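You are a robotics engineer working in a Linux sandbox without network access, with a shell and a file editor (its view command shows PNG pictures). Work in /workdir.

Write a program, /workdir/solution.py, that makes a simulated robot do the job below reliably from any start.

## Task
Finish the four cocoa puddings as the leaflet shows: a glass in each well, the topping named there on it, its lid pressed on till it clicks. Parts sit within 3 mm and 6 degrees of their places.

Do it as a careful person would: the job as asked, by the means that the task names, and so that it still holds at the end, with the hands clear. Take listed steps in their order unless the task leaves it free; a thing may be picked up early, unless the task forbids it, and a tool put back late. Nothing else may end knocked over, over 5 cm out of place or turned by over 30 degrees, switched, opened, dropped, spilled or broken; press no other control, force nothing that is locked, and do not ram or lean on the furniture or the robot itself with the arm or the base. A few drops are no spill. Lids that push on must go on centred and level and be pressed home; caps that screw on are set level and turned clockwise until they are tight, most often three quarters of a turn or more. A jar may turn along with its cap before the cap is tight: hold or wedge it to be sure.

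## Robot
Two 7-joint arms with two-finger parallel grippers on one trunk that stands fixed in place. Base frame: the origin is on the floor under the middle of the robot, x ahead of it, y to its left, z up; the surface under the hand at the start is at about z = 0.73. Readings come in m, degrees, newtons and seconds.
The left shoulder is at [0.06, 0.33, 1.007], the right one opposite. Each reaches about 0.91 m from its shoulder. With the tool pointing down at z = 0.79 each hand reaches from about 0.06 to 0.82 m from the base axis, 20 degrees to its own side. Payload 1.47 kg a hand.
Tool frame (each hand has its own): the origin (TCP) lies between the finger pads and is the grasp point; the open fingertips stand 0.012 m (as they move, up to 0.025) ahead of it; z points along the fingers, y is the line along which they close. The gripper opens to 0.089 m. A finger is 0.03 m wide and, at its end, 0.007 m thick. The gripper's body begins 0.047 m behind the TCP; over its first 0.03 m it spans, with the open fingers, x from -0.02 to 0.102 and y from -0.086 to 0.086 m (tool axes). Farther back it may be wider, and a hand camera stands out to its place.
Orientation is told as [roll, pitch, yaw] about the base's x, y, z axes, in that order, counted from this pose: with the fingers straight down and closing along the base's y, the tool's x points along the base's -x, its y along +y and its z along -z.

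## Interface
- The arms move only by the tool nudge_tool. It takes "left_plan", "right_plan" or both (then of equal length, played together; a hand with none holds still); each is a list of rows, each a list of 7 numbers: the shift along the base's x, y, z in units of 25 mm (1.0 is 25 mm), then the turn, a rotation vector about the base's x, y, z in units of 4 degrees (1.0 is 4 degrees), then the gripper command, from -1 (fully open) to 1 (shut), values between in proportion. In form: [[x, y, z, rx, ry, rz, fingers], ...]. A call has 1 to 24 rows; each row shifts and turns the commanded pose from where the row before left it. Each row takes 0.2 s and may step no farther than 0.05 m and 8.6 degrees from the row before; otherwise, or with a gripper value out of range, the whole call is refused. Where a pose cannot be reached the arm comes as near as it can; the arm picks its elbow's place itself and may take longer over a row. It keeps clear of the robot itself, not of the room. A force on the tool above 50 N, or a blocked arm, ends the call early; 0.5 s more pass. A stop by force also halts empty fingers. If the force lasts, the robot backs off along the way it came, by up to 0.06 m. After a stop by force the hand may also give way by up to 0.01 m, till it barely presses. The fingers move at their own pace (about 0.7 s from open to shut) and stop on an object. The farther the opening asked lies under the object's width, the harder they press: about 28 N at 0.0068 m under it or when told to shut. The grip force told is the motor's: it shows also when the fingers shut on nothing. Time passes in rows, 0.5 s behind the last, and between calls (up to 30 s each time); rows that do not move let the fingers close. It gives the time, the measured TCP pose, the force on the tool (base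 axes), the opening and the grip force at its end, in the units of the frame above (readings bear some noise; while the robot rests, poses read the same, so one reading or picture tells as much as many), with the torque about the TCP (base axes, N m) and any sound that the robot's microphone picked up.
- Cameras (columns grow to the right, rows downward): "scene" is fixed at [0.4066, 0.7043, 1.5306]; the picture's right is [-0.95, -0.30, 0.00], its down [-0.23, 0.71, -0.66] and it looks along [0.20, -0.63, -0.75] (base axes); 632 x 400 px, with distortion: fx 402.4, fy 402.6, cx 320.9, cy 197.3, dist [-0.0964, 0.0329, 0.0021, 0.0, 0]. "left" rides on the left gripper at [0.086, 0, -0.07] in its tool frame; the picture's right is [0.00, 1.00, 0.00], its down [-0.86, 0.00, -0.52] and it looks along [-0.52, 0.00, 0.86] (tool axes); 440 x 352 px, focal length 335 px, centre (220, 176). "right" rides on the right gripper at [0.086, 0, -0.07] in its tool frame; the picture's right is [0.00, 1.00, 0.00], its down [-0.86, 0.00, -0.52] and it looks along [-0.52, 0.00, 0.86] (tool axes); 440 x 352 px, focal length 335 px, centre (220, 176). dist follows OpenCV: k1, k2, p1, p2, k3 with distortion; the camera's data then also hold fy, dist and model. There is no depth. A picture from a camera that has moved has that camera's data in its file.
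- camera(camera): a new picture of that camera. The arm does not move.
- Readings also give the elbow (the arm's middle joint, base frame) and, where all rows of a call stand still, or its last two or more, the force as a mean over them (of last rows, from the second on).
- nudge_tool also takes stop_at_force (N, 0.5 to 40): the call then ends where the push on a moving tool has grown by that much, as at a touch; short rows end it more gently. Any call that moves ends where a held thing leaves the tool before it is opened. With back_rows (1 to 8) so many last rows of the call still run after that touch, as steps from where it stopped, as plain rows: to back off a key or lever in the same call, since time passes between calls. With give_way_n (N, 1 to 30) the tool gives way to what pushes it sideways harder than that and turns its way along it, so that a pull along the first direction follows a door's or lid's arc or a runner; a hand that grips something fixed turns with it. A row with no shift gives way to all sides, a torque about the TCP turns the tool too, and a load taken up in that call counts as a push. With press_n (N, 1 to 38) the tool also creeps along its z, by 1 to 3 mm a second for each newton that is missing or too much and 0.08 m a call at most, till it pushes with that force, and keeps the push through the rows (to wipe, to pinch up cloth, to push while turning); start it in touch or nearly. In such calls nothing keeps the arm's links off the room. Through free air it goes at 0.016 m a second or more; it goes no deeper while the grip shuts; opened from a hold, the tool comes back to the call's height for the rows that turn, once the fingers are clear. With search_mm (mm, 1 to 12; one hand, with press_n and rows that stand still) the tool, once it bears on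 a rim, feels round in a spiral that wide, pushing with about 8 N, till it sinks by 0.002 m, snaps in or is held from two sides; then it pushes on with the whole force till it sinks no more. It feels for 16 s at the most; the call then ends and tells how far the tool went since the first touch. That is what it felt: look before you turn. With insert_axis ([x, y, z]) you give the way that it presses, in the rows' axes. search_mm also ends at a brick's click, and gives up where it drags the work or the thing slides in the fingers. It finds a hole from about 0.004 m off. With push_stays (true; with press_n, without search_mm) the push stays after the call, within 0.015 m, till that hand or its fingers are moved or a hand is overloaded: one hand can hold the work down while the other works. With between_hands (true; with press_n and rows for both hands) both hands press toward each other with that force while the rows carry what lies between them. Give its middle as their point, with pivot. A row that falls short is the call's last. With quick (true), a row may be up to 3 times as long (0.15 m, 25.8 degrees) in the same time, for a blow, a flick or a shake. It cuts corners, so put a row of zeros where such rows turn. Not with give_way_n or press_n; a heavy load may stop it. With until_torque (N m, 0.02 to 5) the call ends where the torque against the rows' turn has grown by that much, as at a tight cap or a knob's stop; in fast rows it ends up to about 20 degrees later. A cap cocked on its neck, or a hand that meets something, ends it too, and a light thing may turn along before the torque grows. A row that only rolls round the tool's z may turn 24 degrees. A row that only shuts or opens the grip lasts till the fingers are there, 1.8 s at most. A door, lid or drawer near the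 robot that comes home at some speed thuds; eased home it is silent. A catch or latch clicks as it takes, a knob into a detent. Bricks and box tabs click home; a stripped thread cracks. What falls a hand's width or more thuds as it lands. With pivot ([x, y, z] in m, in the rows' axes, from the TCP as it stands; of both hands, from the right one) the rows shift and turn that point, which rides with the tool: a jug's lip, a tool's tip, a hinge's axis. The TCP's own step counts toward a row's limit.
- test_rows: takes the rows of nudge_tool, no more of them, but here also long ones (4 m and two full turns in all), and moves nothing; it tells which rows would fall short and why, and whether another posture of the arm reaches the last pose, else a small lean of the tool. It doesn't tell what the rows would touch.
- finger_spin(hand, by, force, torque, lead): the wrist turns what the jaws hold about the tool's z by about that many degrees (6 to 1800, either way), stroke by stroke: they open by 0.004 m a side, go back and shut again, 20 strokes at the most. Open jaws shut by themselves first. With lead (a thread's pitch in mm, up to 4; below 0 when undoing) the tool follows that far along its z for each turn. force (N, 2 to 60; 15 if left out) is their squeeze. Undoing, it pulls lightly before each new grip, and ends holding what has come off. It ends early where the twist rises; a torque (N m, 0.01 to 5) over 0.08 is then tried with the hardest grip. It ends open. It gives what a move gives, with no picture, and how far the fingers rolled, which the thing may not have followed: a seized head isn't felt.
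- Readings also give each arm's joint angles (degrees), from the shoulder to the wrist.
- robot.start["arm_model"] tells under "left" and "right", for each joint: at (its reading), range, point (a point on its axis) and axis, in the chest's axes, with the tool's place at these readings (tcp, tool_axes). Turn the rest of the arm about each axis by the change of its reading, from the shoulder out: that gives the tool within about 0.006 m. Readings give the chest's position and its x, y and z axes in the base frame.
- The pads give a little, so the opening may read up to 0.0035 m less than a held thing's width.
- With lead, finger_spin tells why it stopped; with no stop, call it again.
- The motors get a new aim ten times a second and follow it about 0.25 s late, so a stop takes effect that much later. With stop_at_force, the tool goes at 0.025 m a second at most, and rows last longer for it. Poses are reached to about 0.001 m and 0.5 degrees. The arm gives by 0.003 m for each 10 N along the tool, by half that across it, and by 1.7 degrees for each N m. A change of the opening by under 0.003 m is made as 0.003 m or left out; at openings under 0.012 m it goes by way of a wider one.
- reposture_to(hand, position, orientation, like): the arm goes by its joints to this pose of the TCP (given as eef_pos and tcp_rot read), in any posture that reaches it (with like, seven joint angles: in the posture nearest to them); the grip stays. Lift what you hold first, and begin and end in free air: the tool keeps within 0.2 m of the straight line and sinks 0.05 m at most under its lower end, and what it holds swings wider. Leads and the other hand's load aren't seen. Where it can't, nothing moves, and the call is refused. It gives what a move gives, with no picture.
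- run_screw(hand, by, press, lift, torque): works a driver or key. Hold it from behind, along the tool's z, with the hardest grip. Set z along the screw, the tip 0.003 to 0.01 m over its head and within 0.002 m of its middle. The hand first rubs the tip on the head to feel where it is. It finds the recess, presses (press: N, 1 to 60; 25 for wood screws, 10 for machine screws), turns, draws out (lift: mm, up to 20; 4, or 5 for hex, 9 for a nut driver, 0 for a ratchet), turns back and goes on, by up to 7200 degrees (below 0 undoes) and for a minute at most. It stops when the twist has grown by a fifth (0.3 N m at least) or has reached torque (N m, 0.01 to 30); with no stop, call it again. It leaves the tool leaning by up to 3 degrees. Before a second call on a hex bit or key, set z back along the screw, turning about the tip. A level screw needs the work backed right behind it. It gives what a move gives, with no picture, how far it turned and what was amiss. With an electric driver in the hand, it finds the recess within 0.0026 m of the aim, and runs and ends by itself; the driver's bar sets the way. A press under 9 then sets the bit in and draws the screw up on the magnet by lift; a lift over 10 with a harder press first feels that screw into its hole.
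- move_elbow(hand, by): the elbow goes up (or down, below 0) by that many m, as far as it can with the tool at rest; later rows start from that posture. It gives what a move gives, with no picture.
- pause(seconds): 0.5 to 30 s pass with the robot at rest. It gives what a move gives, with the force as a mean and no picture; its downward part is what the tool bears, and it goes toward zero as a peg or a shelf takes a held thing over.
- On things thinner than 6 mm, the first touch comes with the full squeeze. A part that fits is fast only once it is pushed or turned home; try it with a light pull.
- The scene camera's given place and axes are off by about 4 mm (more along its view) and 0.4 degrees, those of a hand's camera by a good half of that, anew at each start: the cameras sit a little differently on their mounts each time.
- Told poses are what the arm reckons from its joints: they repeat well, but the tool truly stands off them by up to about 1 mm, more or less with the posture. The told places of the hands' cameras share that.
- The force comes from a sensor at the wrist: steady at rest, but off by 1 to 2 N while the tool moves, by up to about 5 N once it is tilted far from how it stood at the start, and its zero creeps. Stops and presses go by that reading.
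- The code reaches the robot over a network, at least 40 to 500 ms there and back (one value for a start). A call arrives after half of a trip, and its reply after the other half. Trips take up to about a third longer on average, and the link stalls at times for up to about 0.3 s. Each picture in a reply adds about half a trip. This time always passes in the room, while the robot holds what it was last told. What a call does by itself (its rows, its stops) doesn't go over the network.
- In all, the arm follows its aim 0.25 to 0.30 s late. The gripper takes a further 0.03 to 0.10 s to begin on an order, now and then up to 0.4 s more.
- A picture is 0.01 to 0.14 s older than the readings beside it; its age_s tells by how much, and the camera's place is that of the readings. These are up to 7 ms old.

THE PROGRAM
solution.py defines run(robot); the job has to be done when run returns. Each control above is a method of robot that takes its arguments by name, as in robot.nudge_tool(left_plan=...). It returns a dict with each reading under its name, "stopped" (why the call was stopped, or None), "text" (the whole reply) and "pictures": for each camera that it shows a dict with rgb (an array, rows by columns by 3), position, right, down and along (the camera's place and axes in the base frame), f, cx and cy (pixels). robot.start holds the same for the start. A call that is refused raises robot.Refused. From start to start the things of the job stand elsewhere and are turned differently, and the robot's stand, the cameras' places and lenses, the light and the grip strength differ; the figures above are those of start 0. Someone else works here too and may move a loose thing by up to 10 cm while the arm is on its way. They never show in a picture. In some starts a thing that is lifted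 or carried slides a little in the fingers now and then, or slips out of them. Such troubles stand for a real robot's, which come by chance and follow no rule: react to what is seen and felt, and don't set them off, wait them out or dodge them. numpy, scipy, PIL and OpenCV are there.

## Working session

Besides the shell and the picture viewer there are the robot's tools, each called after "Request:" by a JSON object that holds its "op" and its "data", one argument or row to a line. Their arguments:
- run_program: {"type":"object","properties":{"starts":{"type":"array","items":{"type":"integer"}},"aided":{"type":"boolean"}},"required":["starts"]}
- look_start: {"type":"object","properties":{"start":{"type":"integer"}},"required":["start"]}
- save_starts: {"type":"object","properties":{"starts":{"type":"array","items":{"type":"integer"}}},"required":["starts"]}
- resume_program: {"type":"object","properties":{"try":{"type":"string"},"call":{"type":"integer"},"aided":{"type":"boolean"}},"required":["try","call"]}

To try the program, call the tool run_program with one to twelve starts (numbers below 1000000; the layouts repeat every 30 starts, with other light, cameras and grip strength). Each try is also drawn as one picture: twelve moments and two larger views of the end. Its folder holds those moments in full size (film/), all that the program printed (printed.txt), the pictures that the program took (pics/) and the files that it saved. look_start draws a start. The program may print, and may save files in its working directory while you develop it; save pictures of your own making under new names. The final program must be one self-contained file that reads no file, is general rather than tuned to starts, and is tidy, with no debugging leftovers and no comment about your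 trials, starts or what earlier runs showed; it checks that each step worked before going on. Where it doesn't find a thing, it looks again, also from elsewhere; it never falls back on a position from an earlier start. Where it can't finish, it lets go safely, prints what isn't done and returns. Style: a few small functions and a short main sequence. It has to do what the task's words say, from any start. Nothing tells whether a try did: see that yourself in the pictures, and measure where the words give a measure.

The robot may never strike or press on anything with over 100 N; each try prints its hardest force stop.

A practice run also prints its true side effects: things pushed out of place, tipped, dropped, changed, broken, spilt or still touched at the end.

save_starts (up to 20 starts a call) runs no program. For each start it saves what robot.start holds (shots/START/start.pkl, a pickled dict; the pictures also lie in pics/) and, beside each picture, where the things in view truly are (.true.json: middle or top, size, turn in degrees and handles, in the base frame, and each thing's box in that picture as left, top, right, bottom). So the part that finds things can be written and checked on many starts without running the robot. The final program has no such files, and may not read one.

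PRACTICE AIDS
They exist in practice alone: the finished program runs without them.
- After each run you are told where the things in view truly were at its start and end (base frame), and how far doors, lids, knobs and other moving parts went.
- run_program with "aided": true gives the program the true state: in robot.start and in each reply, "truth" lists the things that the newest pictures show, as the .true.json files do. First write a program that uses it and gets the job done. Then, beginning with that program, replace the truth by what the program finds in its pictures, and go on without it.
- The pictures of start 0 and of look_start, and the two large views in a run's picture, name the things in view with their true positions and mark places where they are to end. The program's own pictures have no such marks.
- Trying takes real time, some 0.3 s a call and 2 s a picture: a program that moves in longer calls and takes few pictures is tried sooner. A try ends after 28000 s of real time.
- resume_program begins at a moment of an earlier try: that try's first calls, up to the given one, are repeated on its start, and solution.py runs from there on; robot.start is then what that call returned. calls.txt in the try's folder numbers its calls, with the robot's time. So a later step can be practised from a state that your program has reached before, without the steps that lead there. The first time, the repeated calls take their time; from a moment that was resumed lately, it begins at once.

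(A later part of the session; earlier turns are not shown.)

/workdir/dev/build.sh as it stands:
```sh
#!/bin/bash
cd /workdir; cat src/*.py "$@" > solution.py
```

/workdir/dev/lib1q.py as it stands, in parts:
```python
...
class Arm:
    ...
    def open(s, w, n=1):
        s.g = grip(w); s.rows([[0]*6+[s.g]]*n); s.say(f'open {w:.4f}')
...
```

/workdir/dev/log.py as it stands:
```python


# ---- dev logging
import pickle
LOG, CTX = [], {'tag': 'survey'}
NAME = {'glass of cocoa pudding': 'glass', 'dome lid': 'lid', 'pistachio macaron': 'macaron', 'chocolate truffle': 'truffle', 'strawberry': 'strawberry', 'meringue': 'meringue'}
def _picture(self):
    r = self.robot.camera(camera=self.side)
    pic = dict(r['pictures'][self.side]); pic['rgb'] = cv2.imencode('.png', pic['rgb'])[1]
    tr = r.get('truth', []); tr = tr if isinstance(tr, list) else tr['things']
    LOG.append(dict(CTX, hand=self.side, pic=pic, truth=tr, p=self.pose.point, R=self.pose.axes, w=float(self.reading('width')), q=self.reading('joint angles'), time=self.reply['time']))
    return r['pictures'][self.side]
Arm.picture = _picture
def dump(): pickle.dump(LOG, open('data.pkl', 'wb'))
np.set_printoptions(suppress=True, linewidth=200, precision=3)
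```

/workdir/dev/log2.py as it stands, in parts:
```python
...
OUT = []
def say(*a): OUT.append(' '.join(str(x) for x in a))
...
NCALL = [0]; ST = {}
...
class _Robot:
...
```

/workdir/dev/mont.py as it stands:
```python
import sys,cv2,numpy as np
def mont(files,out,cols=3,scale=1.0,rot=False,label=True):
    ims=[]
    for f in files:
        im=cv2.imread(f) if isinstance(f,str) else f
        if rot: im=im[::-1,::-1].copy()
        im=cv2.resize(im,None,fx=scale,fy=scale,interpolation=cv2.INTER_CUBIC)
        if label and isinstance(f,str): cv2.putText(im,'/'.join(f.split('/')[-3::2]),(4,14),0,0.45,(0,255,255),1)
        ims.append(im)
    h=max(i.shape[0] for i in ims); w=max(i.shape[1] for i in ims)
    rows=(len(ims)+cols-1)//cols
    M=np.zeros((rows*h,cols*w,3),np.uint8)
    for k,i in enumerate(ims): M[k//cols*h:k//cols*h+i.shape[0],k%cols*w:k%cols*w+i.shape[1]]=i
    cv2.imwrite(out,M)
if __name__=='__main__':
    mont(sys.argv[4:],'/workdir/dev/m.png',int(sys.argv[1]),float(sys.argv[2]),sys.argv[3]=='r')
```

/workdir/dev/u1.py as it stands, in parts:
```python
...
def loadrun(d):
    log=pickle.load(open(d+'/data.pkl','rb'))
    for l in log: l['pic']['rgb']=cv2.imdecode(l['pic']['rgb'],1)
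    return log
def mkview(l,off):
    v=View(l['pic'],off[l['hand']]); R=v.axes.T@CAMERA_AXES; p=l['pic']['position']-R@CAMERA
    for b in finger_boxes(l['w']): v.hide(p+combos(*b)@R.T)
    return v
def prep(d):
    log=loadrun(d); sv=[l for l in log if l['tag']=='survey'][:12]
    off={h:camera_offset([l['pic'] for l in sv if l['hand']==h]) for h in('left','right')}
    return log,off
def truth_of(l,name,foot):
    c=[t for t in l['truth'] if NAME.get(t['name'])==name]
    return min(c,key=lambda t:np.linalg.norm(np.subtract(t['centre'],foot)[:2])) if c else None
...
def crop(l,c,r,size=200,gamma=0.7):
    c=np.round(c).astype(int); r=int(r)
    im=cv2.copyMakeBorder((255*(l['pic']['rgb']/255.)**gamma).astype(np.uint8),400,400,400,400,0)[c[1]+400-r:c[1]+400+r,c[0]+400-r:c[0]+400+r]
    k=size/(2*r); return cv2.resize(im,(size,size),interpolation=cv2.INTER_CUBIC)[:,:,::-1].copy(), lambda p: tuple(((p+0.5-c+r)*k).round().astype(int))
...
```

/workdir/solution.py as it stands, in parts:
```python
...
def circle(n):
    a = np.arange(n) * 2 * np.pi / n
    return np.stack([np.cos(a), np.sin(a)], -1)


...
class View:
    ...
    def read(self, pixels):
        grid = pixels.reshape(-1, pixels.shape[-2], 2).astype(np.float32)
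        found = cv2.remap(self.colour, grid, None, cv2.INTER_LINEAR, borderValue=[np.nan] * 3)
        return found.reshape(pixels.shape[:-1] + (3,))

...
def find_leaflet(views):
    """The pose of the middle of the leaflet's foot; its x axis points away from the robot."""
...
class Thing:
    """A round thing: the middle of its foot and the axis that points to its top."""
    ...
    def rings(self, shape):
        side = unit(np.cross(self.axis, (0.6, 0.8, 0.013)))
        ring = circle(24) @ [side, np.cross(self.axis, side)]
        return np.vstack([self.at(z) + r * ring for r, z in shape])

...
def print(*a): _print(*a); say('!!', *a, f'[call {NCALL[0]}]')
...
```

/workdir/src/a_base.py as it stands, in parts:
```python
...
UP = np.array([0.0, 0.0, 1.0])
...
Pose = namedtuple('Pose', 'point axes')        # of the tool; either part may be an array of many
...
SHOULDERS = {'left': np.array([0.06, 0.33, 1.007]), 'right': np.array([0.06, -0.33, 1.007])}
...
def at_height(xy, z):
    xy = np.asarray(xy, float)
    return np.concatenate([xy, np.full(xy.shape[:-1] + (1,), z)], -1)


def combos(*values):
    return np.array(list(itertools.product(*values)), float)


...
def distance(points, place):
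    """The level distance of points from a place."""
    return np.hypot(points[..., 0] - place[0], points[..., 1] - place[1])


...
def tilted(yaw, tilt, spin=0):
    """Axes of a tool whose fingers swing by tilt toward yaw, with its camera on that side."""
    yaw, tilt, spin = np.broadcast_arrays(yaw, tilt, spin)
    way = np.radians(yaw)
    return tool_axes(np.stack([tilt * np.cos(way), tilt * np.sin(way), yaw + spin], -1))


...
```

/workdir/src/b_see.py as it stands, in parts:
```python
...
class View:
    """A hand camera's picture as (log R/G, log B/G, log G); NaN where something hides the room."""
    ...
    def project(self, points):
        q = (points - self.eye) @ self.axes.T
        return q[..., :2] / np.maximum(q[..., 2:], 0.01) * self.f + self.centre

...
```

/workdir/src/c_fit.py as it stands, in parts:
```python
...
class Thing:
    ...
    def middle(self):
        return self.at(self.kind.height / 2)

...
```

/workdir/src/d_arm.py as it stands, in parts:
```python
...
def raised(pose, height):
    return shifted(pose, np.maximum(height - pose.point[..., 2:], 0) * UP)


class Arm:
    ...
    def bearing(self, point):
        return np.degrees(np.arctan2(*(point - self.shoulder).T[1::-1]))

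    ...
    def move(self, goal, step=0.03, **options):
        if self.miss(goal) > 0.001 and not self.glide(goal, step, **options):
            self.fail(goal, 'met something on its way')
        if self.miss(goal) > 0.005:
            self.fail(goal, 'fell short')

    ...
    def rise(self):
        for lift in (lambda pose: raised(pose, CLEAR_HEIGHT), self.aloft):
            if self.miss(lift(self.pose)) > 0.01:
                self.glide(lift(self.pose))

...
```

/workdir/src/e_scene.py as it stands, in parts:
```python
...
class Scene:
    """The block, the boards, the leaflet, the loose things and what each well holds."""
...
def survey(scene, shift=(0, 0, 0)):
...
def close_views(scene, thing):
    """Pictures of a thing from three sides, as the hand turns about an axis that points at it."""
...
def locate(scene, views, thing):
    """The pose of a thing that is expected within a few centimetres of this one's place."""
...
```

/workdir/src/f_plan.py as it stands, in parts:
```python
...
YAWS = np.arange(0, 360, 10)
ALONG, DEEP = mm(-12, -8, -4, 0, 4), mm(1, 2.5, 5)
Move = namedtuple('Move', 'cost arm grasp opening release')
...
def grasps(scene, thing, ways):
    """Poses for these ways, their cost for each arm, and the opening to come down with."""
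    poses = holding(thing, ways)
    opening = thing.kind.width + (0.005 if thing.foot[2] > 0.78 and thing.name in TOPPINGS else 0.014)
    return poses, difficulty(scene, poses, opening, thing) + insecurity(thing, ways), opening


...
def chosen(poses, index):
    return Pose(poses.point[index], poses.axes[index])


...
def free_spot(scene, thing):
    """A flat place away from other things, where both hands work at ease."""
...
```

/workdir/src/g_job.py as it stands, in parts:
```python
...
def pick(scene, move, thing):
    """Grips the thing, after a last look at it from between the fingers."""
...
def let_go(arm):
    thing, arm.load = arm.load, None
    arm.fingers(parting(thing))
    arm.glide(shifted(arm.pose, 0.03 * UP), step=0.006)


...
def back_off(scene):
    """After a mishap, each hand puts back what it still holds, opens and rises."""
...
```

Request:
{"op": "run_program", "data": {
  "starts": [18,97,93,103],
  "aided": true
}}

```text
start 18: the program ran to its end; ended at 1480 s after 876 calls; force stops 0; side effects: none; picture: runs/014_start18/film.png
truly, at the start (base frame, m): marble serving block middle [0.639, 0.113, 0.743], turned -90.0 degrees; glass of cocoa pudding middle [0.553, 0.372, 0.771], turned -88.0 degrees; strawberry middle [0.749, -0.031, 0.752], turned 144.0 degrees; glass of cocoa pudding middle [0.542, 0.295, 0.771], turned -73.0 degrees; meringue middle [0.722, -0.126, 0.752], turned -120.0 degrees; glass of cocoa pudding middle [0.683, 0.367, 0.771], turned 50.0 degrees; pistachio macaron middle [0.68, -0.024, 0.749], turned -41.0 degrees; glass of cocoa pudding middle [0.636, 0.278, 0.771], turned 29.0 degrees; chocolate truffle middle [0.778, -0.261, 0.741], turned 15.0 degrees; dome lid middle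 [0.641, -0.103, 0.757], turned 128.0 degrees; dome lid middle [0.689, -0.203, 0.757], turned 56.0 degrees; dome lid middle [0.807, -0.189, 0.747], turned -52.0 degrees; dome lid middle [0.534, -0.322, 0.747], turned 103.0 degrees; topping board middle [0.615, -0.14, 0.735], turned -90.0 degrees; glass board middle [0.614, 0.33, 0.735], turned -88.0 degrees
truly, at the end (base frame, m): marble serving block middle [0.639, 0.113, 0.743], turned -90.0 degrees; glass of cocoa pudding middle [0.603, 0.157, 0.771], turned -107.0 degrees; strawberry middle [0.587, 0.01, 0.742], turned 166.0 degrees; glass of cocoa pudding middle [0.697, 0.069, 0.771], turned -114.0 degrees; meringue middle [0.697, 0.069, 0.806], turned -110.0 degrees; glass of cocoa pudding middle [0.602, 0.069, 0.771], turned 17.0 degrees; pistachio macaron middle [0.602, 0.157, 0.803], turned -30.0 degrees; glass of cocoa pudding middle [0.698, 0.156, 0.771], turned 17.0 degrees; chocolate truffle middle [0.603, 0.068, 0.805], turned 66.0 degrees; dome lid middle [0.698, 0.156, 0.811], turned 146.0 degrees; dome lid middle [0.697, 0.069, 0.811], turned 76.0 degrees; dome lid middle [0.603, 0.157, 0.811], turned -8.0 degrees; dome lid middle [0.534, -0.322, 0.747], turned 103.0 degrees; glass board middle [0.614, 0.33, 0.735], turned -88.0 degrees
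Trying again: what is seen does not look like the truffle
Trying again: what is seen does not look like the truffle
Trying again: what is seen does not look like the truffle
Trying again: the left hand met something beside the truffle
Trying again: the left hand met something on its way
Trying again: the left hand met something beside the truffle
Not done: the truffle of the truffle pudding
Not done: the lid of the truffle pudding

start 97: the program ran to its end; ended at 1587 s after 945 calls; force stops 0; side effects: none; picture: runs/014_start97/film.png
truly, at the start (base frame, m): marble serving block middle [0.715, 0.115, 0.743], turned -90.0 degrees; glass of cocoa pudding middle [0.663, 0.377, 0.771], turned -93.0 degrees; strawberry middle [0.713, -0.019, 0.752], turned -124.0 degrees; glass of cocoa pudding middle [0.658, 0.29, 0.771], turned -93.0 degrees; meringue middle [0.85, 0.071, 0.742], turned 130.0 degrees; glass of cocoa pudding middle [0.773, 0.371, 0.771], turned -93.0 degrees; pistachio macaron middle [0.621, -0.299, 0.739], turned 94.0 degrees; glass of cocoa pudding middle [0.78, 0.279, 0.771], turned -113.0 degrees; chocolate truffle middle [0.586, -0.113, 0.751], turned 119.0 degrees; dome lid middle [0.634, -0.206, 0.757], turned 170.0 degrees; dome lid middle [0.715, -0.202, 0.757], turned -90.0 degrees; dome lid middle [0.829, -0.242, 0.757], turned 150.0 degrees; dome lid middle [0.714, -0.315, 0.747], turned 43.0 degrees; topping board middle [0.715, -0.14, 0.735], turned -90.0 degrees; glass board middle [0.72, 0.33, 0.735], turned -93.0 degrees
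truly, at the end (base frame, m): marble serving block middle [0.715, 0.115, 0.743], turned -90.0 degrees; glass of cocoa pudding middle [0.679, 0.16, 0.771], turned -115.0 degrees; strawberry middle [0.665, 0.075, 0.808], turned -4.0 degrees; glass of cocoa pudding middle [0.773, 0.071, 0.771], turned -95.0 degrees; meringue middle [0.772, 0.07, 0.806], turned 111.0 degrees; glass of cocoa pudding middle [0.678, 0.071, 0.771], turned -110.0 degrees; pistachio macaron middle [0.678, 0.16, 0.803], turned 104.0 degrees; glass of cocoa pudding middle [0.774, 0.159, 0.771], turned -124.0 degrees; chocolate truffle middle [0.688, 0.066, 0.805], turned 140.0 degrees; dome lid middle [0.773, 0.071, 0.811], turned -169.0 degrees; dome lid middle [0.774, 0.159, 0.811], turned -70.0 degrees; dome lid middle [0.679, 0.16, 0.811], turned 177.0 degrees; dome lid middle [0.714, -0.315, 0.747], turned 43.0 degrees; glass board middle [0.72, 0.33, 0.735], turned -93.0 degrees
Trying again: what is seen does not look like the truffle
Trying again: what is seen does not look like the truffle
Trying again: what is seen does not look like the truffle
Trying again: the left hand did not feel the truffle
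Trying again: what is seen does not look like the truffle
Trying again: the truffle does not show where it is looked for
Not done: the truffle of the truffle pudding
Not done: the lid of the truffle pudding

start 93: the program ran to its end; ended at 1838 s after 1078 calls; force stops 0; side effects: none; picture: runs/014_start93/film.png
truly, at the start (base frame, m): marble serving block middle [0.617, 0.159, 0.743], turned -90.0 degrees; glass of cocoa pudding middle [0.55, 0.42, 0.771], turned -89.0 degrees; strawberry middle [0.43, -0.044, 0.741], turned 151.0 degrees; glass of cocoa pudding middle [0.551, 0.332, 0.771], turned -89.0 degrees; meringue middle [0.527, -0.005, 0.752], turned -94.0 degrees; glass of cocoa pudding middle [0.66, 0.421, 0.771], turned -89.0 degrees; pistachio macaron middle [0.751, -0.079, 0.749], turned -121.0 degrees; glass of cocoa pudding middle [0.629, 0.339, 0.771], turned -176.0 degrees; chocolate truffle middle [0.662, 0.013, 0.751], turned 62.0 degrees; dome lid middle [0.633, -0.048, 0.757], turned -9.0 degrees; dome lid middle [0.54, -0.158, 0.757], turned 111.0 degrees; dome lid middle [0.619, -0.266, 0.747], turned 34.0 degrees; dome lid middle [0.768, -0.233, 0.752], turned -123.0 degrees; topping board middle [0.611, -0.101, 0.735], turned -94.0 degrees; glass board middle [0.61, 0.377, 0.735], turned -89.0 degrees
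truly, at the end (base frame, m): marble serving block middle [0.617, 0.159, 0.743], turned -90.0 degrees; glass of cocoa pudding middle [0.582, 0.114, 0.771], turned -119.0 degrees; strawberry middle [0.511, -0.031, 0.752], turned 128.0 degrees; glass of cocoa pudding middle [0.676, 0.203, 0.771], turned -99.0 degrees; meringue middle [0.676, 0.115, 0.806], turned -76.0 degrees; glass of cocoa pudding middle [0.582, 0.202, 0.771], turned -108.0 degrees; pistachio macaron middle [0.579, 0.202, 0.803], turned -79.0 degrees; glass of cocoa pudding middle [0.677, 0.116, 0.771], turned 162.0 degrees; chocolate truffle middle [0.591, 0.109, 0.805], turned 60.0 degrees; dome lid middle [0.677, 0.116, 0.811], turned -4.0 degrees; dome lid middle [0.676, 0.203, 0.811], turned 154.0 degrees; dome lid middle [0.619, -0.266, 0.747], turned 34.0 degrees; dome lid middle [0.582, 0.202, 0.811], turned -63.0 degrees; glass board middle [0.61, 0.377, 0.735], turned -89.0 degrees
Trying again: no hand can take the truffle where it is
Trying again: what is seen does not look like the truffle
Trying again: no hand can take the truffle where it is
Trying again: what is seen does not look like the truffle
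Trying again: no hand can take the truffle where it is
Trying again: the truffle does not stay in its place
Not done: the truffle of the truffle pudding
Not done: the lid of the truffle pudding

start 103: the program ran to its end; ended at 2498 s after 1376 calls; force stops 0; side effects: none; picture: runs/014_start103/film.png
truly, at the start (base frame, m): marble serving block middle [0.665, 0.015, 0.743], turned -90.0 degrees; glass of cocoa pudding middle [0.621, 0.264, 0.771], turned -90.0 degrees; strawberry middle [0.641, -0.386, 0.742], turned -159.0 degrees; glass of cocoa pudding middle [0.647, 0.184, 0.771], turned -15.0 degrees; meringue middle [0.793, -0.074, 0.738], turned -151.0 degrees; glass of cocoa pudding middle [0.702, 0.262, 0.771], turned -14.0 degrees; pistachio macaron middle [0.506, -0.221, 0.744], turned -147.0 degrees; glass of cocoa pudding middle [0.731, 0.177, 0.771], turned -90.0 degrees; chocolate truffle middle [0.561, -0.32, 0.751], turned -29.0 degrees; dome lid middle [0.665, -0.197, 0.757], turned -90.0 degrees; dome lid middle [0.665, -0.302, 0.757], turned -90.0 degrees; dome lid middle [0.765, -0.197, 0.757], turned -90.0 degrees; dome lid middle [0.764, -0.33, 0.757], turned -73.0 degrees; topping board middle [0.665, -0.24, 0.735], turned -90.0 degrees
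truly, at the end (base frame, m): marble serving block middle [0.665, 0.015, 0.743], turned -90.0 degrees; glass of cocoa pudding middle [0.629, -0.029, 0.771], turned -111.0 degrees; strawberry middle [0.641, -0.023, 0.809], turned -56.0 degrees; glass of cocoa pudding middle [0.724, 0.06, 0.771], turned -7.0 degrees; meringue middle [0.723, -0.027, 0.806], turned 44.0 degrees; glass of cocoa pudding middle [0.63, 0.059, 0.771], turned -34.0 degrees; pistachio macaron middle [0.63, 0.058, 0.803], turned -74.0 degrees; glass of cocoa pudding middle [0.724, -0.028, 0.771], turned -92.0 degrees; chocolate truffle middle [0.619, -0.034, 0.805], turned 1.0 degrees; dome lid middle [0.724, 0.06, 0.811], turned -72.0 degrees; dome lid middle [0.63, 0.059, 0.811], turned -59.0 degrees; dome lid middle [0.724, -0.028, 0.811], turned -82.0 degrees; dome lid middle [0.764, -0.33, 0.757], turned -73.0 degrees; topping board middle [0.665, -0.24, 0.735], turned -90.0 degrees
Trying again: no hand can take the meringue where it is
Trying again: no hand can take the meringue where it is
Trying again: no hand can take the meringue where it is
Trying again: no hand can take the meringue where it is
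Trying again: no hand can take the meringue where it is
Trying again: no hand can take the meringue where it is
Trying again: the right hand found no way
Trying again: what is seen does not look like the truffle
Trying again: the left hand met something beside the truffle
Trying again: what is seen does not look like the truffle
Trying again: the right hand did not feel the truffle
Trying again: the right hand met something beside the truffle
Not done: the truffle of the truffle pudding
Not done: the lid of the truffle pudding
```

```bash
cd /workdir; awk '/== macaron/{exit} {print}' runs/014_start18/dev.txt | cut -c1-150; grep -c . runs/014_*/dev.txt; grep -h SLIP runs/014_*/dev.txt
```

```text
SURVEY#0 12 [  0.639   0.112 269.536] lid:536,-322 lid:806,-194 lid:690,-202 lid:642,-102 gla:554,370 gla:542,296 gla:636,276 gla:682,364 str:748,-32 
  staging strawberry cost 1.5 way [20.    30.    -0.012  0.003] tilt 30
  staging macaron cost 0.5 way [30.    15.     0.     0.005] tilt 15
== glass well 0 t=27.6 call 26
 inspect#12 l [0.636 0.277 0.74 ] lean 0 round 1.00 mis 0.40 n108 err [-0.1 -0.7  0. ] T0
  MOVE call 34 cost 0.5 left [-10   5   0] -> [-20   5   0] at [0.7  0.16 0.79] hold [-0. -5.]
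  refit#15 d [-1.1  0.1] mis 0.56 n36 err [-1.2 -0.7  0. ] T0
  gripped 52.1 18.6N q [  5  30   0 108   1  37  -6]
  carried foot z 0.775 52.1 19.1N
  block d [-0.6 -0.8] share 0.42 err [-0.6 -1.4] held err [-2.   0.4  0.6] T1
   [57] nudge_tool stopped in row 3 (left hand): TOUCH; the commanded pose now   [0.3, 1.6, -1.2] 
   [58] nudge_tool stopped in row 10 (left hand): it sank and bears again, or i  [0.2, 0.1, 0.2] SEARCH
  let go foot [0.696 0.156 0.74 ] lean 1 F [0.2 0.1 0.2] q [12 44  4 85 -3 46 -4]
 inspect#17 l [0.696 0.155 0.74 ] lean 0 round 0.85 mis 0.54 n106 err [-0.5 -1.1  0. ] T0
  block d [0.5 0.7] share 0.68 err [-0.1 -0.7] 
  OFFSET 1.2 [-0.8 -1.   0. ]
== glass well 1 t=123.2 call 71
 inspect#20 l [0.541 0.294 0.74 ] lean 0 round 1.00 mis 0.45 n108 err [-0.9 -0.7  0. ] T0
  MOVE call 80 cost 0.8 left [20 10  0] -> [-20  10   0] at [0.69 0.07 0.79] hold [ 4. -5.]
  refit#23 d [-0.6 -0.1] mis 0.30 n36 err [-1.5 -0.8  0. ] T0
  gripped 52.1 16.4N q [-15  15  20 135 -22  23  44]
  carried foot z 0.776 52.1 16.3N
  block d [-0.7 -0.5] share 0.45 err [-0.8 -1.1] held err [-1.6  0.4  0.2] T0
   [101] nudge_tool stopped in row 4 (left hand): TOUCH; the commanded pose now   [-0.1, -0.1, -2.1] 
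   [102] nudge_tool stopped in row 10 (left hand): it sank and bears again, or i  [-0.4, 0.3, 0.0] SEARCH
  let go foot [0.695 0.068 0.74 ] lean 1 F [-0.4  0.3  0. ] q [  4  48  25  83 -27  44  18]
 inspect#25 l [0.696 0.067 0.74 ] lean 0 round 0.74 mis 0.53 n107 err [ 0.  -1.1  0. ] T0
  block d [1.  0.5] share 0.72 err [ 0.2 -0.6] 
  OFFSET 1.3 [-0.8 -1.   0. ]
== glass well 2 t=194.6 call 115
 inspect#28 l [0.552 0.371 0.74 ] lean 0 round 0.99 mis 0.46 n108 err [-0.7 -1.3  0. ] T0
  MOVE call 123 cost 0.5 left [0 0 0] -> [-20   0   0] at [0.6  0.16 0.79] hold [ 0. -5.]
  refit#31 d [-1.6  0.2] mis 0.55 n35 err [-2.2 -1.1  0. ] T0
  gripped 52.1 18.6N q [-32  22  28 123 -16  38   7]
  carried foot z 0.774 52.1 19.0N
  block d [-0.9 -0.7] share 0.44 err [-0.7 -1.3] held err [-2.6  0.7  0.2] T1
   [145] nudge_tool stopped in row 4 (left hand): TOUCH; the commanded pose now   [0.2, 0.0, -2.1] 
   [146] nudge_tool stopped in row 10 (left hand): it sank and bears again, or i  [-0.2, 1.0, -2.2] SEARCH
  let go foot [0.603 0.157 0.741] lean 0 F [-0.2  1.  -2.2] q [-11  36  33 104 -26  48  15]
 inspect#33 l [0.603 0.157 0.74 ] lean 0 round 0.79 mis 0.55 n108 err [-0.3 -0.5  0. ] T0
  block d [0.4 0.6] share 0.81 err [-0.3 -0.8] 
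  OFFSET 0.3 [-0.3 -0.   0. ]
== glass well 3 t=266.6 call 158
 inspect#36 l [0.683 0.366 0.74 ] lean 0 round 1.00 mis 0.44 n108 err [-0.1 -0.9  0. ] T0
  MOVE call 166 cost 0.5 left [0 0 0] -> [-30   0   0] at [0.6  0.07 0.79] hold [ 0. -5.]
  refit#39 d [-2.4 -0.3] mis 1.07 n33 err [-2.5 -1.2  0. ] T0
  gripped 51.5 16.2N q [-4 40  1 89 -1 51 -3]
  carried foot z 0.819 51.5 16.8N
  block d [-0.3 -0.8] share 0.50 err [-0.7 -1.6] held err [-2.9  1.9 -1.2] T0
   [188] nudge_tool stopped in row 3 (left hand): TOUCH; the commanded pose now   [0.2, 0.1, -1.9] 
   [189] nudge_tool stopped in row 10 (left hand): it sank and bears again, or i  [1.1, 0.0, -2.2] SEARCH
  let go foot [0.599 0.07  0.741] lean 0 F [ 1.1  0.  -2.2] q [17 37 11 96 -9 48  1]
 inspect#41 l [0.601 0.068 0.74 ] lean 0 round 0.70 mis 0.50 n108 err [-0.9 -1.3  0. ] T0
  block d [0.3 0.6] share 0.75 err [-0.3 -1. ] 
  OFFSET 1.3 [-1.2 -0.6  0. ]
== meringue well 1 t=341.1 call 201
 inspect#44 r [ 0.722 -0.126  0.74 ] lean 0 round 1.00 mis 0.18 n108 err [-0.2 -0.4  0. ] T0
  MOVE call 211 cost 3.8 right [20 25  0] -> [30 25  0] at [0.7  0.07 0.83] hold [-12.  -1.]
  refit#47 d [0.4 0.2] mis 0.21 n36 err [ 0.2 -0.2  0. ] T0
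  gripped 23.8 0.8N q [ 22  45  -5  95  15  16 -14]
  carried foot z 0.829 23.8 0.1N
  block d [-0.1  0.4] share 0.72 err [-0.4 -0.6] held err [ 0.7 -0.9  0.3] T1
  let go foot [0.696 0.068 0.794] lean 0 F [-0.1 -0.7  0.4] q [37 50 -7 77  7 30 -2]
 inspect#49 l [0.696 0.067 0.794] lean 0 round 0.98 mis 0.26 n108 err [-0. -1.  0.] T0
  block d [0.6 0.1] share 0.55 err [ 0.1 -0.5] 
  OFFSET 1.3 [-0.8 -1.   0. ]
== strawberry well 0 t=425.7 call 253
 inspect#52 r [ 0.749 -0.031  0.74 ] lean 0 round 0.95 mis 0.20 n108 err [-0.4 -0.4  0. ] T0
  MOVE call 263 cost 4.7 left [-20  30   0] -> [-20  30   0] at [0.7  0.16 0.83] hold [-12.  -3.]
  refit#55 d [ 0.1 -0.6] mis 0.43 n36 err [-0.3 -1.   0. ] T0
  gripped 24.8 1.3N q [29 59 -2 71 -8 20 16]
  carried foot z 0.828 24.8 1.2N
  block d [-0.2 -0.4] share 0.76 err [-0.  -0.9] held err [ 0.3 -1.   0.3] T0
  let go foot [0.698 0.156 0.794] lean 0 F [ 0.1 -0.2 -0.1] q [  8  32   7 110  -1   7  -6]
 inspect#57 l [0.697 0.155 0.794] lean 0 round 0.78 mis 0.36 n106 err [-0.5 -1.   0. ] T0
  block d [0.  0.2] share 0.59 err [-0.  -0.8] 
  OFFSET 0.8 [ 0.2 -0.8  0. ]
== truffle well 3 t=508.1 call 304
 inspect#60 r [ 0.777 -0.261  0.73 ] lean 0 round 0.88 mis 0.25 n105 err [-0.9 -0.2  0. ] T0
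  MOVE call 314 cost 3.2 right [-10  30   0] -> [40 30  0] at [0.6  0.07 0.83] hold [-12.  -2.]
  refit#63 d [ 0.2 -0.1] mis 0.31 n34 err [-0.7 -0.3  0. ] T0
  gripped 25.7 1.1N q [ 10  50  -6  90 -21  13  36]
  carried foot z 0.829 25.7 0.9N
  block d [ 0.  -0.1] share 0.74 err [-0.  -0.8] held err [-0.6 -0.3 -0.1] T1
  let go foot [0.602 0.068 0.794] lean 0 F [ 0.  -0.4  0.2] q [ 18  36  17 106 -26  11  14]
!! Trying again: what is seen does not look like the truffle [call 355]
SURVEY#68 6 [  0.639   0.112 269.49 ] lid:882,-158 lid:536,-322 lid:642,-104 lid:690,-202 mac:680,-24 tru:698,154
== truffle well 3 t=624.5 call 381
 inspect#80 l [0.698 0.155 0.794] lean 0 round 0.91 mis 0.42 n93 err [95.7 87.   0. ] T0
  MOVE call 389 cost 9.3 left [-60  20   0] -> [-30  20   0] at [0.61 0.07 0.83] hold [-12.  -1.]
  refit#83 d [ 0.5 -1. ] mis 0.23 n34 err [96.2 86.   0. ] T0
  gripped 26.1 0.7N q [-10  41  27  92  -4  37 -48]
  carried foot z 0.834 26.1 1.1N
  block d [-0.4 -0.4] share 0.68 err [-0.4 -1.2] held err [-46.6  74.6  39.7] T0
  let go foot [0.603 0.068 0.795] lean 1 F [0.3 0.  0.3] q [ 10  26  16 115 -14  20   6]
!! Trying again: what is seen does not look like the truffle [call 427]
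SURVEY#88 6 [  0.639   0.112 269.466] lid:882,-156 lid:536,-322 lid:642,-104 lid:688,-202 mac:680,-24 tru:614,60
== truffle well 3 t=755.3 call 461
!! Trying again: what is seen does not look like the truffle [call 470]
SURVEY#103 6 [  0.639   0.112 269.545] lid:536,-324 lid:642,-102 lid:880,-152 lid:690,-202 mac:680,-24 tru:590,66
== truffle well 3 t=821.1 call 504
 inspect#115 l [0.597 0.062 0.812] lean 119 round 0.48 mis 1.27 n82 err [ -0.  -13.6   1.2] T0
  block d [-0.3 -0.4] share 0.73 err [-0.1 -1.2] 
  OFFSET 19.3 [-5.3 -6.  17.5]
  staging truffle cost 9.8 way [310.    110.     -0.004   0.001] tilt 65
  MOVE call 513 cost 9.8 left [-54  -9   3] -> [-40  65   0] at [0.4  0.06 0.76] hold [-4. -1.]
  refit#118 d [-0.2 -3.6] mis 0.69 n22 err [ -0.2 -17.2   1.2] T0
   [521] nudge_tool stopped in row 3 (left hand): TOUCH; the commanded pose now   [0.5, 0.8, 1.7] 
!! Trying again: the left hand met something beside the truffle [call 521]
SURVEY#119 6 [  0.639   0.112 269.574] lid:882,-158 lid:536,-322 lid:642,-104 lid:690,-204 mac:680,-26 tru:598,100
== truffle well 3 t=893.1 call 550
 inspect#131 l [0.615 0.072 0.801] lean 41 round 0.46 mis 1.02 n65 err [8.9 9.5 3.8] T0
  block d [-0.5 -0.3] share 0.73 err [-0.4 -0.9] 
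  OFFSET 14.8 [12.9  3.3  6.5]
  staging truffle cost 1.2 way [290.    -25.     -0.004   0.003] tilt -20
  MOVE call 559 cost 1.2 left [-69  15  11] -> [-40 -20   0] at [0.43 0.04 0.76] hold [-4. -2.]
   [565] nudge_tool stopped in row 5 (left hand): TOUCH; the commanded pose now   [0.2, 0.1, -0.1] 
!! Trying again: the left hand met something on its way [call 565]
SURVEY#134 6 [  0.639   0.112 269.571] lid:882,-158 lid:538,-322 lid:690,-204 lid:642,-104 mac:680,-26 tru:636,50
== truffle well 3 t=975.8 call 600
 inspect#146 l [0.605 0.05  0.812] lean 133 round 0.48 mis 0.50 n54 err [  6.1 -12.3  -0.1] T0
  staging truffle cost 10.5 way [ 40.    120.      0.      0.001] tilt 65
  MOVE call 610 cost 10.5 left [ 63 -14 -11] -> [-40  65   0] at [0.4  0.06 0.76] hold [-0. -1.]
  refit#149 d [-1.5  4.5] mis 0.38 n8 err [ 4.6 -7.7 -0.1] T0
   [622] nudge_tool stopped in row 2 (left hand): TOUCH; the commanded pose now   [0.5, 0.3, -0.4] 
!! Trying again: the left hand met something beside the truffle [call 622]
!! Not done: the truffle of the truffle pudding [call 625]
SURVEY#150 6 [  0.639   0.112 269.574] lid:882,-158 lid:536,-322 lid:642,-104 lid:690,-202 mac:682,-26 tru:580,12
runs/014_start103/dev.txt:270
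runs/014_start18/dev.txt:188
runs/014_start93/dev.txt:235
runs/014_start97/dev.txt:200
```

```bash
cd /workdir && cat > dev/v2.py <<'E'
from u1 import *
# crops round the thing of each listed picture: run:index ...
ims=[]; cache={}
for a in sys.argv[3:]:
    d,i=a.split(':'); d=sorted(glob.glob(f'runs/*{d}'))[-1]
    log=cache.setdefault(d,None) or loadrun(d); cache[d]=log
    for j in (range(int(i[:-1]),int(i[:-1])+3) if i.endswith('+') else [int(i)]):
        l=log[j]; v=View(l['pic']); p=l['foot']+[0,0,0.01]
        ims.append(crop(l,v.project(p),float(sys.argv[2])*v.f/np.linalg.norm(p-v.eye),220,0.6)[0])
mont(ims,'dev/m.png',int(sys.argv[1]),1.0)
E
for s in 97 93 103; do awk '/== truffle/{f=1} f{print} /Trying/{if(f)exit}' runs/014_start$s/dev.txt | cut -c1-150; done
```

```text
== truffle well 3 t=561.2 call 342
 inspect#64 r [ 0.586 -0.112  0.74 ] lean 0 round 0.95 mis 0.15 n108 err [-0.1  0.6  0. ] T0
  MOVE call 352 cost 2.9 left [-40  30   0] -> [-20  30   0] at [0.68 0.07 0.83] hold [-12.  -2.]
  refit#67 d [ 0.4 -1.2] mis 0.08 n36 err [ 0.3 -0.6  0. ] T0
  gripped 25.5 1.1N q [ 24  45  14  99 -43   9  33]
  carried foot z 0.830 25.5 0.5N
  block d [-0.8 -0.4] share 0.84 err [ 0.  -0.9] held err [0.4 0.6 0.2] T1
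  let go foot [0.679 0.07  0.794] lean 0 F [0.2 0.  0. ] q [  6  35  16 105 -37  13  32]
!! Trying again: what is seen does not look like the truffle [call 393]
== truffle well 3 t=561.8 call 336
 inspect#64 r [0.662 0.012 0.74 ] lean 0 round 0.92 mis 0.12 n108 err [-0.3 -0.9  0. ] T0
  MOVE call 346 cost 3.0 right [40 30  0] -> [40 30  0] at [0.58 0.11 0.83] hold [-12.  -2.]
  refit#67 d [0.2 0.2] mis 0.08 n36 err [-0.1 -0.7  0. ] T0
  gripped 25.6 0.6N q [ 26  44   5 100  15   7 -26]
  carried foot z 0.829 25.6 0.1N
  block d [ 1.2 -1. ] share 0.72 err [-0.  -0.8] held err [ 0.8 -1.   0.1] T1
  let go foot [0.582 0.113 0.794] lean 0 F [0.3 0.4 0.4] q [ 45  36  -4 104   8  10  -5]
 inspect#69 l [0.586 0.111 0.768] lean 73 round 0.54 mis 1.19 n51 err [ -5.2   1.3 -33.9] T0
  block d [-1.3  1.2] share 0.78 err [-1.3  0.4] 
  OFFSET 27.1 [  6.2  -4.1 -26.1]
  staging truffle cost inf way [   0.    -135.      -0.012    0.001] tilt -25
!! Trying again: no hand can take the truffle where it is [call 385]
== truffle well 3 t=1181.6 call 648
 inspect#163 r [ 0.561 -0.32   0.74 ] lean 0 round 0.96 mis 0.11 n108 err [-0.3 -0.5  0. ] T0
  MOVE call 659 cost 3.0 right [ 0 20  0] -> [30 20  0] at [ 0.63 -0.03  0.83] hold [-12.  -1.]
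  refit#166 d [0.1 0.2] mis 0.14 n36 err [-0.2 -0.3  0. ] T0
  gripped 25.6 2.3N q [ 12  19  -8 138  18   3 -12]
  carried foot z 0.828 25.6 1.6N
  block d [ 0.8 -0.6] share 0.72 err [-0.4 -0.8] held err [-0.4  0.1 -0.6] T0
  let go foot [ 0.628 -0.03   0.794] lean 0 F [ 0.   0.9 -0.5] q [ 33  31  -5 105   9  24  -8]
!! Trying again: the right hand found no way [call 692]
```

```bash
cd /workdir && python3 dev/v2.py 6 0.04 014_start18:65+ 014_start97:69+ 014_start93:69+ 014_start18:57+
```

```text
(no output)
```

View /workdir/dev/m.png

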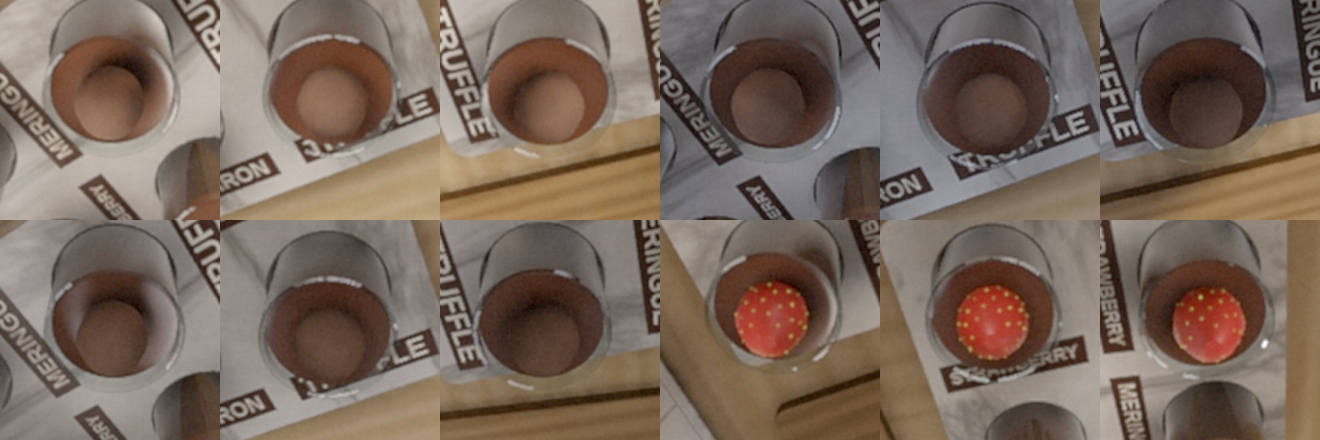

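```bash
cd /workdir && for s in 18 97 93 103; do stat -c '%y %n' runs/014_start$s/solution.py runs/014_start$s/dev.txt | cut -c12-19,36-; tail -1 runs/014_start$s/dev.txt; done; cat > dev/v3.py <<'E'
from u1 import *
for d,i in (('18',65),('97',69),('93',69)):
    log,off=prep('runs/014_start'+d)
    for l in log[i:i+3]:
        v=mkview(l,off); t=truth_of(l,'truffle',l['foot']); th=Thing('truffle',np.array(t['centre'])-[0,0,0.011])
        e=v.project(th.rings(th.kind.shape)); m=(e.min(0)+e.max(0))/2; r=(e.max(0)-e.min(0)).mean()/2
        a,b,c=[v.read(m+circle(36)[None]*r*k)[0] for k in (0.3,0.8,1.2)]
        print(d,'in',np.nanmean(a,0).round(2),'edge',np.nanmean(b,0).round(2),'out',np.nanmean(c,0).round(2),'diff',np.nanpercentile(b-c,[15,50,85],axis=0).T.round(2).tolist())
log,off=prep('runs/014_start18')
for i in (0,68,88):
    V=[mkview(l,off) for l in log[i:i+12]]; print(find_leaflet(V))
E
python3 dev/v3.py; grep -A12 'meringue cost' runs/014_start103/dev.txt | head -24 | cut -c1-170
```

```text
15:30:06 runs/014_start18/solution.py
16:03:10 runs/014_start18/dev.txt
calls 876 pictures 198 cpu 194
15:30:06 runs/014_start97/solution.py
16:05:17 runs/014_start97/dev.txt
calls 945 pictures 210 cpu 191
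15:30:06 runs/014_start93/solution.py
16:10:41 runs/014_start93/dev.txt
calls 1078 pictures 223 cpu 210
15:30:06 runs/014_start103/solution.py
16:24:38 runs/014_start103/dev.txt
calls 1376 pictures 317 cpu 329
18 in [ 0.47 -0.35  3.99] edge [ 0.49 -0.36  3.82] out [ 0.49 -0.29  3.63] diff [[-0.14, -0.02, 0.14], [-0.21, -0.04, 0.05], [-0.36, 0.01, 0.8]]
18 in [ 0.42 -0.33  4.24] edge [ 0.45 -0.34  3.99] out [ 0.64 -0.43  3.5 ] diff [[-0.26, -0.23, -0.02], [-0.02, 0.09, 0.2], [0.29, 0.57, 0.63]]
18 in [ 0.44 -0.34  4.09] edge [ 0.48 -0.34  3.76] out [ 0.65 -0.47  3.48] diff [[-0.25, -0.19, -0.07], [0.05, 0.13, 0.21], [-0.15, 0.38, 0.64]]
97 in [ 0.4  -0.16  3.46] edge [ 0.43 -0.19  3.41] out [ 0.44 -0.15  3.04] diff [[-0.11, -0.05, 0.12], [-0.12, -0.03, 0.04], [-0.06, 0.56, 0.77]]
97 in [ 0.39 -0.17  3.57] edge [ 0.41 -0.17  3.4 ] out [ 0.5  -0.16  2.9 ] diff [[-0.16, -0.09, -0.03], [-0.09, -0.0, 0.03], [0.2, 0.5, 0.73]]
97 in [ 0.42 -0.16  3.14] edge [ 0.41 -0.16  3.07] out [ 0.48 -0.21  2.93] diff [[-0.22, -0.11, 0.13], [-0.07, 0.04, 0.16], [-0.39, 0.16, 0.63]]
93 in [ 0.45 -0.29  3.62] edge [ 0.48 -0.3   3.42] out [ 0.36 -0.15  3.49] diff [[-0.06, 0.15, 0.35], [-0.23, -0.18, -0.05], [-0.77, -0.1, 0.61]]
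93 in [ 0.46 -0.31  3.58] edge [ 0.46 -0.3   3.32] out [ 0.58 -0.28  3.11] diff [[-0.22, -0.11, -0.05], [-0.11, -0.02, 0.06], [0.06, 0.2, 0.38]]
93 in [ 0.47 -0.31  3.32] edge [ 0.47 -0.27  3.07] out [ 0.51 -0.28  3.07] diff [[-0.24, -0.03, 0.09], [-0.11, 0.01, 0.12], [-0.2, 0.07, 0.21]]
[0.788     0.112     0.        0.3425557]
[0.788      0.114      0.         0.33620849]
[0.788      0.118      0.         0.34795758]
  staging meringue cost inf way [  0.    -65.     -0.012   0.001] tilt -25
 inspect#12 r [ 0.792 -0.085  0.745] lean 124 round 0.79 mis 0.22 n108 err [-0.6 -1.1  0.8] T122
  staging meringue cost inf way [  60.    -180.      -0.012    0.001] tilt -25
!! Trying again: no hand can take the meringue where it is [call 34]
SURVEY#15 12 [  0.664   0.014 270.216] lid:664,-304 lid:664,-198 lid:764,-200 lid:762,-330 gla:616,264 gla:644,184 gla:700,262 gla:730,178 str:636,-388 mac:502,-220 mer:7
  staging meringue cost inf way [  0.    -65.     -0.012   0.001] tilt -25
 inspect#27 r [ 0.792 -0.085  0.745] lean 125 round 0.80 mis 0.26 n107 err [-0.4 -0.8  0.3] T122
  staging meringue cost inf way [  60.    -180.      -0.012    0.001] tilt -25
!! Trying again: no hand can take the meringue where it is [call 70]
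SURVEY#30 12 [  0.664   0.014 270.169] lid:664,-304 lid:664,-200 lid:764,-198 lid:762,-332 gla:616,264 gla:698,262 gla:728,176 gla:644,184 str:636,-386 mac:502,-224 mer:7
  staging meringue cost 7.3 way [350.     25.     -0.008   0.001] tilt 25
== glass well 1 t=173.5 call 98
 inspect#42 l [0.729 0.176 0.74 ] lean 0 round 0.99 mis 0.30 n108 err [-1.7 -0.6  0. ] T0
  MOVE call 107 cost 1.3 left [-30  25   0] -> [-30  25   0] at [ 0.72 -0.03  0.79] hold [ 0. -5.]
  refit#45 d [0.1 0.6] mis 0.28 n36 err [-1.7 -0.   0. ] T0
  gripped 51.6 21.6N q [  4  41   9  99   9  17 -28]
  carried foot z 0.821 51.6 21.0N
  block d [-0.4  1.5] share 0.63 err [-1.6  0.4] held err [-0.   1.7 -0.2] T1
  let go foot [ 0.721 -0.029  0.74 ] lean 0 F [-0.5  0.  -2. ] q [26 52  3 79 -3 24  0]
 inspect#47 r [ 0.723 -0.03   0.74 ] lean 0 round 0.69 mis 0.70 n103 err [-0.2 -1.1  0. ] T0
  block d [ 1.7 -1.1] share 0.71 err [ 0.1 -0.7] 
  OFFSET 0.7 [-0.4 -0.6  0. ]
== glass well 0 t=273.5 call 145
--
```

```bash
cd /workdir && cat > dev/x1.py <<'E'

def run(robot):
    warnings.simplefilter('ignore')
    robot = _Robot(robot)
    sc = Scene([Arm(robot, s) for s in SHOULDERS])
    try:
        survey(sc)
        rng = np.random.default_rng(int(sc.block[0]*1e5))
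        done = []
        for k, th in enumerate([t for t in sc.loose if t.name == 'glass'][:3] + [t for t in sc.loose if t.name == 'lid'][:3]):
            try:
                f = locate(sc, close_views(sc, th), th); th.foot, th.axis = f.foot, f.axis
                t0, t1 = (-15, 60) if k % 2 == 0 or th.name == 'lid' else (55, -20)
                if th.name == 'lid': t0, t1 = -25, 70
                ways = combos(YAWS, [t0], ALONG, DEEP)
                picks, costs, opening = grasps(sc, th, ways)
                side, way = np.unravel_index(costs.argmin(), costs.shape)
                if not np.isfinite(costs.min()): continue
                arm = sc.arms[side]
                big = Thing('lid', th.foot); big.kind = big.kind._replace(radius=0.05)
                spot = free_spot(sc, big)
                axes = tilted(arm.bearing(spot) + rng.uniform(-25, 25), t1)
                pick(sc, Move(0, arm, chosen(picks, way), opening, Pose(spot, axes)), th)
                arm.move(raised(arm.pose, 0.89), 0.02)
                arm.move(Pose(spot + 0.14 * UP, axes), 0.03)
                arm.move(Pose(spot + (0.055 if th.name == 'glass' else 0.06) * UP, axes), 0.01)
                say('DROP', th.name, th.middle, 'axis', th.axis)
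                let_go(arm); arm.rise()
                th.foot = at_height(th.middle[:2], spot[2]); ax = th.axis.copy(); th.axis = UP
                done.append((th, ax))
            except Mishap as m:
                say('mishap', m); back_off(sc)
        say('READY at call', NCALL[0])
        survey(sc)
        T = {}
        for l in LOG[-12:]:
            for t in l['truth']: T[t['name'], tuple(np.round(t['centre'], 2))] = t
        for th, ax in done:
            t = min([t for t in T.values() if NAME.get(t['name']) == th.name], key=lambda t: distance(np.array(t['centre']), th.foot))
            say(t, ax)
            try: close_views(sc, Thing(th.name, at_height(np.array(t['centre'][:2]) + rng.normal(0, 0.005, 2), 0.73)))
            except Mishap as m: say(m)
            for l in LOG[-3:]: l['dropaxis'] = ax
    except BaseException:
        say(traceback.format_exc())
    finally:
        open('dev.txt', 'w').write('\n'.join(OUT) + '\n'); dump()
E
dev/build.sh dev/log.py dev/log2.py dev/x1.py
```

```text
(no output)
```

Request:
{"op": "run_program", "data": {
  "starts": [102,109],
  "aided": true
}}

```text
start 102: the program ran to its end; ended at 293 s after 173 calls; force stops 0; side effects: none; picture: runs/015_start102/film.png
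truly, at the start (base frame, m): marble serving block middle [0.679, 0.012, 0.743], turned -94.0 degrees; glass of cocoa pudding middle [0.606, 0.28, 0.771], turned -92.0 degrees; strawberry middle [0.555, -0.384, 0.742], turned 37.0 degrees; glass of cocoa pudding middle [0.597, 0.183, 0.771], turned 16.0 degrees; meringue middle [0.493, -0.211, 0.742], turned -74.0 degrees; glass of cocoa pudding middle [0.716, 0.276, 0.771], turned -92.0 degrees; pistachio macaron middle [0.54, -0.308, 0.749], turned -125.0 degrees; glass of cocoa pudding middle [0.713, 0.188, 0.771], turned -92.0 degrees; chocolate truffle middle [0.672, -0.132, 0.751], turned -147.0 degrees; dome lid middle [0.665, -0.197, 0.757], turned -90.0 degrees; dome lid middle [0.643, -0.294, 0.757], turned -166.0 degrees; dome lid middle [0.761, -0.273, 0.757], turned 16.0 degrees; dome lid middle [0.671, -0.415, 0.747], turned 111.0 degrees; glass board middle [0.664, 0.234, 0.735], turned -92.0 degrees; topping board middle [0.665, -0.24, 0.735], turned -90.0 degrees
truly, at the end (base frame, m): marble serving block middle [0.679, 0.012, 0.743], turned -94.0 degrees; glass of cocoa pudding middle [0.46, -0.006, 0.756], turned -151.0 degrees; strawberry middle [0.555, -0.384, 0.742], turned 37.0 degrees; glass of cocoa pudding middle [0.597, 0.183, 0.771], turned 16.0 degrees; meringue middle [0.493, -0.211, 0.742], turned -74.0 degrees; glass of cocoa pudding middle [0.716, 0.276, 0.771], turned -92.0 degrees; pistachio macaron middle [0.54, -0.308, 0.749], turned -125.0 degrees; glass of cocoa pudding middle [0.403, 0.09, 0.756], turned -53.0 degrees; chocolate truffle middle [0.672, -0.132, 0.751], turned -147.0 degrees; dome lid middle [0.665, -0.197, 0.757], turned -90.0 degrees; dome lid middle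 [0.643, -0.294, 0.757], turned -166.0 degrees; dome lid middle [0.761, -0.273, 0.757], turned 16.0 degrees; dome lid middle [0.671, -0.415, 0.747], turned 111.0 degrees; glass board middle [0.664, 0.234, 0.735], turned -92.0 degrees; topping board middle [0.665, -0.24, 0.735], turned -90.0 degrees

start 109: the program ran to its end; ended at 327 s after 194 calls; force stops 0; side effects: none; picture: runs/015_start109/film.png
truly, at the start (base frame, m): marble serving block middle [0.652, 0.068, 0.743], turned -90.0 degrees; glass of cocoa pudding middle [0.57, 0.313, 0.771], turned -89.0 degrees; strawberry middle [0.62, -0.069, 0.752], turned 149.0 degrees; glass of cocoa pudding middle [0.572, 0.225, 0.771], turned -89.0 degrees; meringue middle [0.745, -0.245, 0.752], turned 64.0 degrees; glass of cocoa pudding middle [0.649, 0.305, 0.771], turned 171.0 degrees; pistachio macaron middle [0.814, -0.235, 0.739], turned 56.0 degrees; glass of cocoa pudding middle [0.669, 0.223, 0.771], turned 155.0 degrees; chocolate truffle middle [0.778, -0.294, 0.741], turned -36.0 degrees; dome lid middle [0.615, -0.147, 0.757], turned -90.0 degrees; dome lid middle [0.654, -0.237, 0.757], turned 39.0 degrees; dome lid middle [0.715, -0.147, 0.757], turned -90.0 degrees; dome lid middle [0.647, -0.354, 0.747], turned -109.0 degrees; glass board middle [0.631, 0.271, 0.735], turned -89.0 degrees; topping board middle [0.615, -0.19, 0.735], turned -90.0 degrees
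truly, at the end (base frame, m): marble serving block middle [0.652, 0.068, 0.743], turned -90.0 degrees; strawberry middle [0.62, -0.069, 0.752], turned 149.0 degrees; glass of cocoa pudding middle [0.466, 0.089, 0.756], turned 64.0 degrees; meringue middle [0.745, -0.245, 0.752], turned 64.0 degrees; glass of cocoa pudding middle [0.196, -0.321, 0.756], turned 58.0 degrees; pistachio macaron middle [0.814, -0.235, 0.739], turned 56.0 degrees; glass of cocoa pudding middle [0.669, 0.223, 0.771], turned 155.0 degrees; chocolate truffle middle [0.778, -0.294, 0.741], turned -36.0 degrees; dome lid middle [0.615, -0.147, 0.757], turned -90.0 degrees; dome lid middle [0.654, -0.237, 0.757], turned 39.0 degrees; dome lid middle [0.715, -0.147, 0.757], turned -90.0 degrees; dome lid middle [0.647, -0.354, 0.747], turned -109.0 degrees; glass board middle [0.631, 0.271, 0.735], turned -89.0 degrees; topping board middle [0.615, -0.19, 0.735], turned -90.0 degrees; pudding leaflet middle [0.883, 0.118, 0.863], turned -88.0 degrees
```

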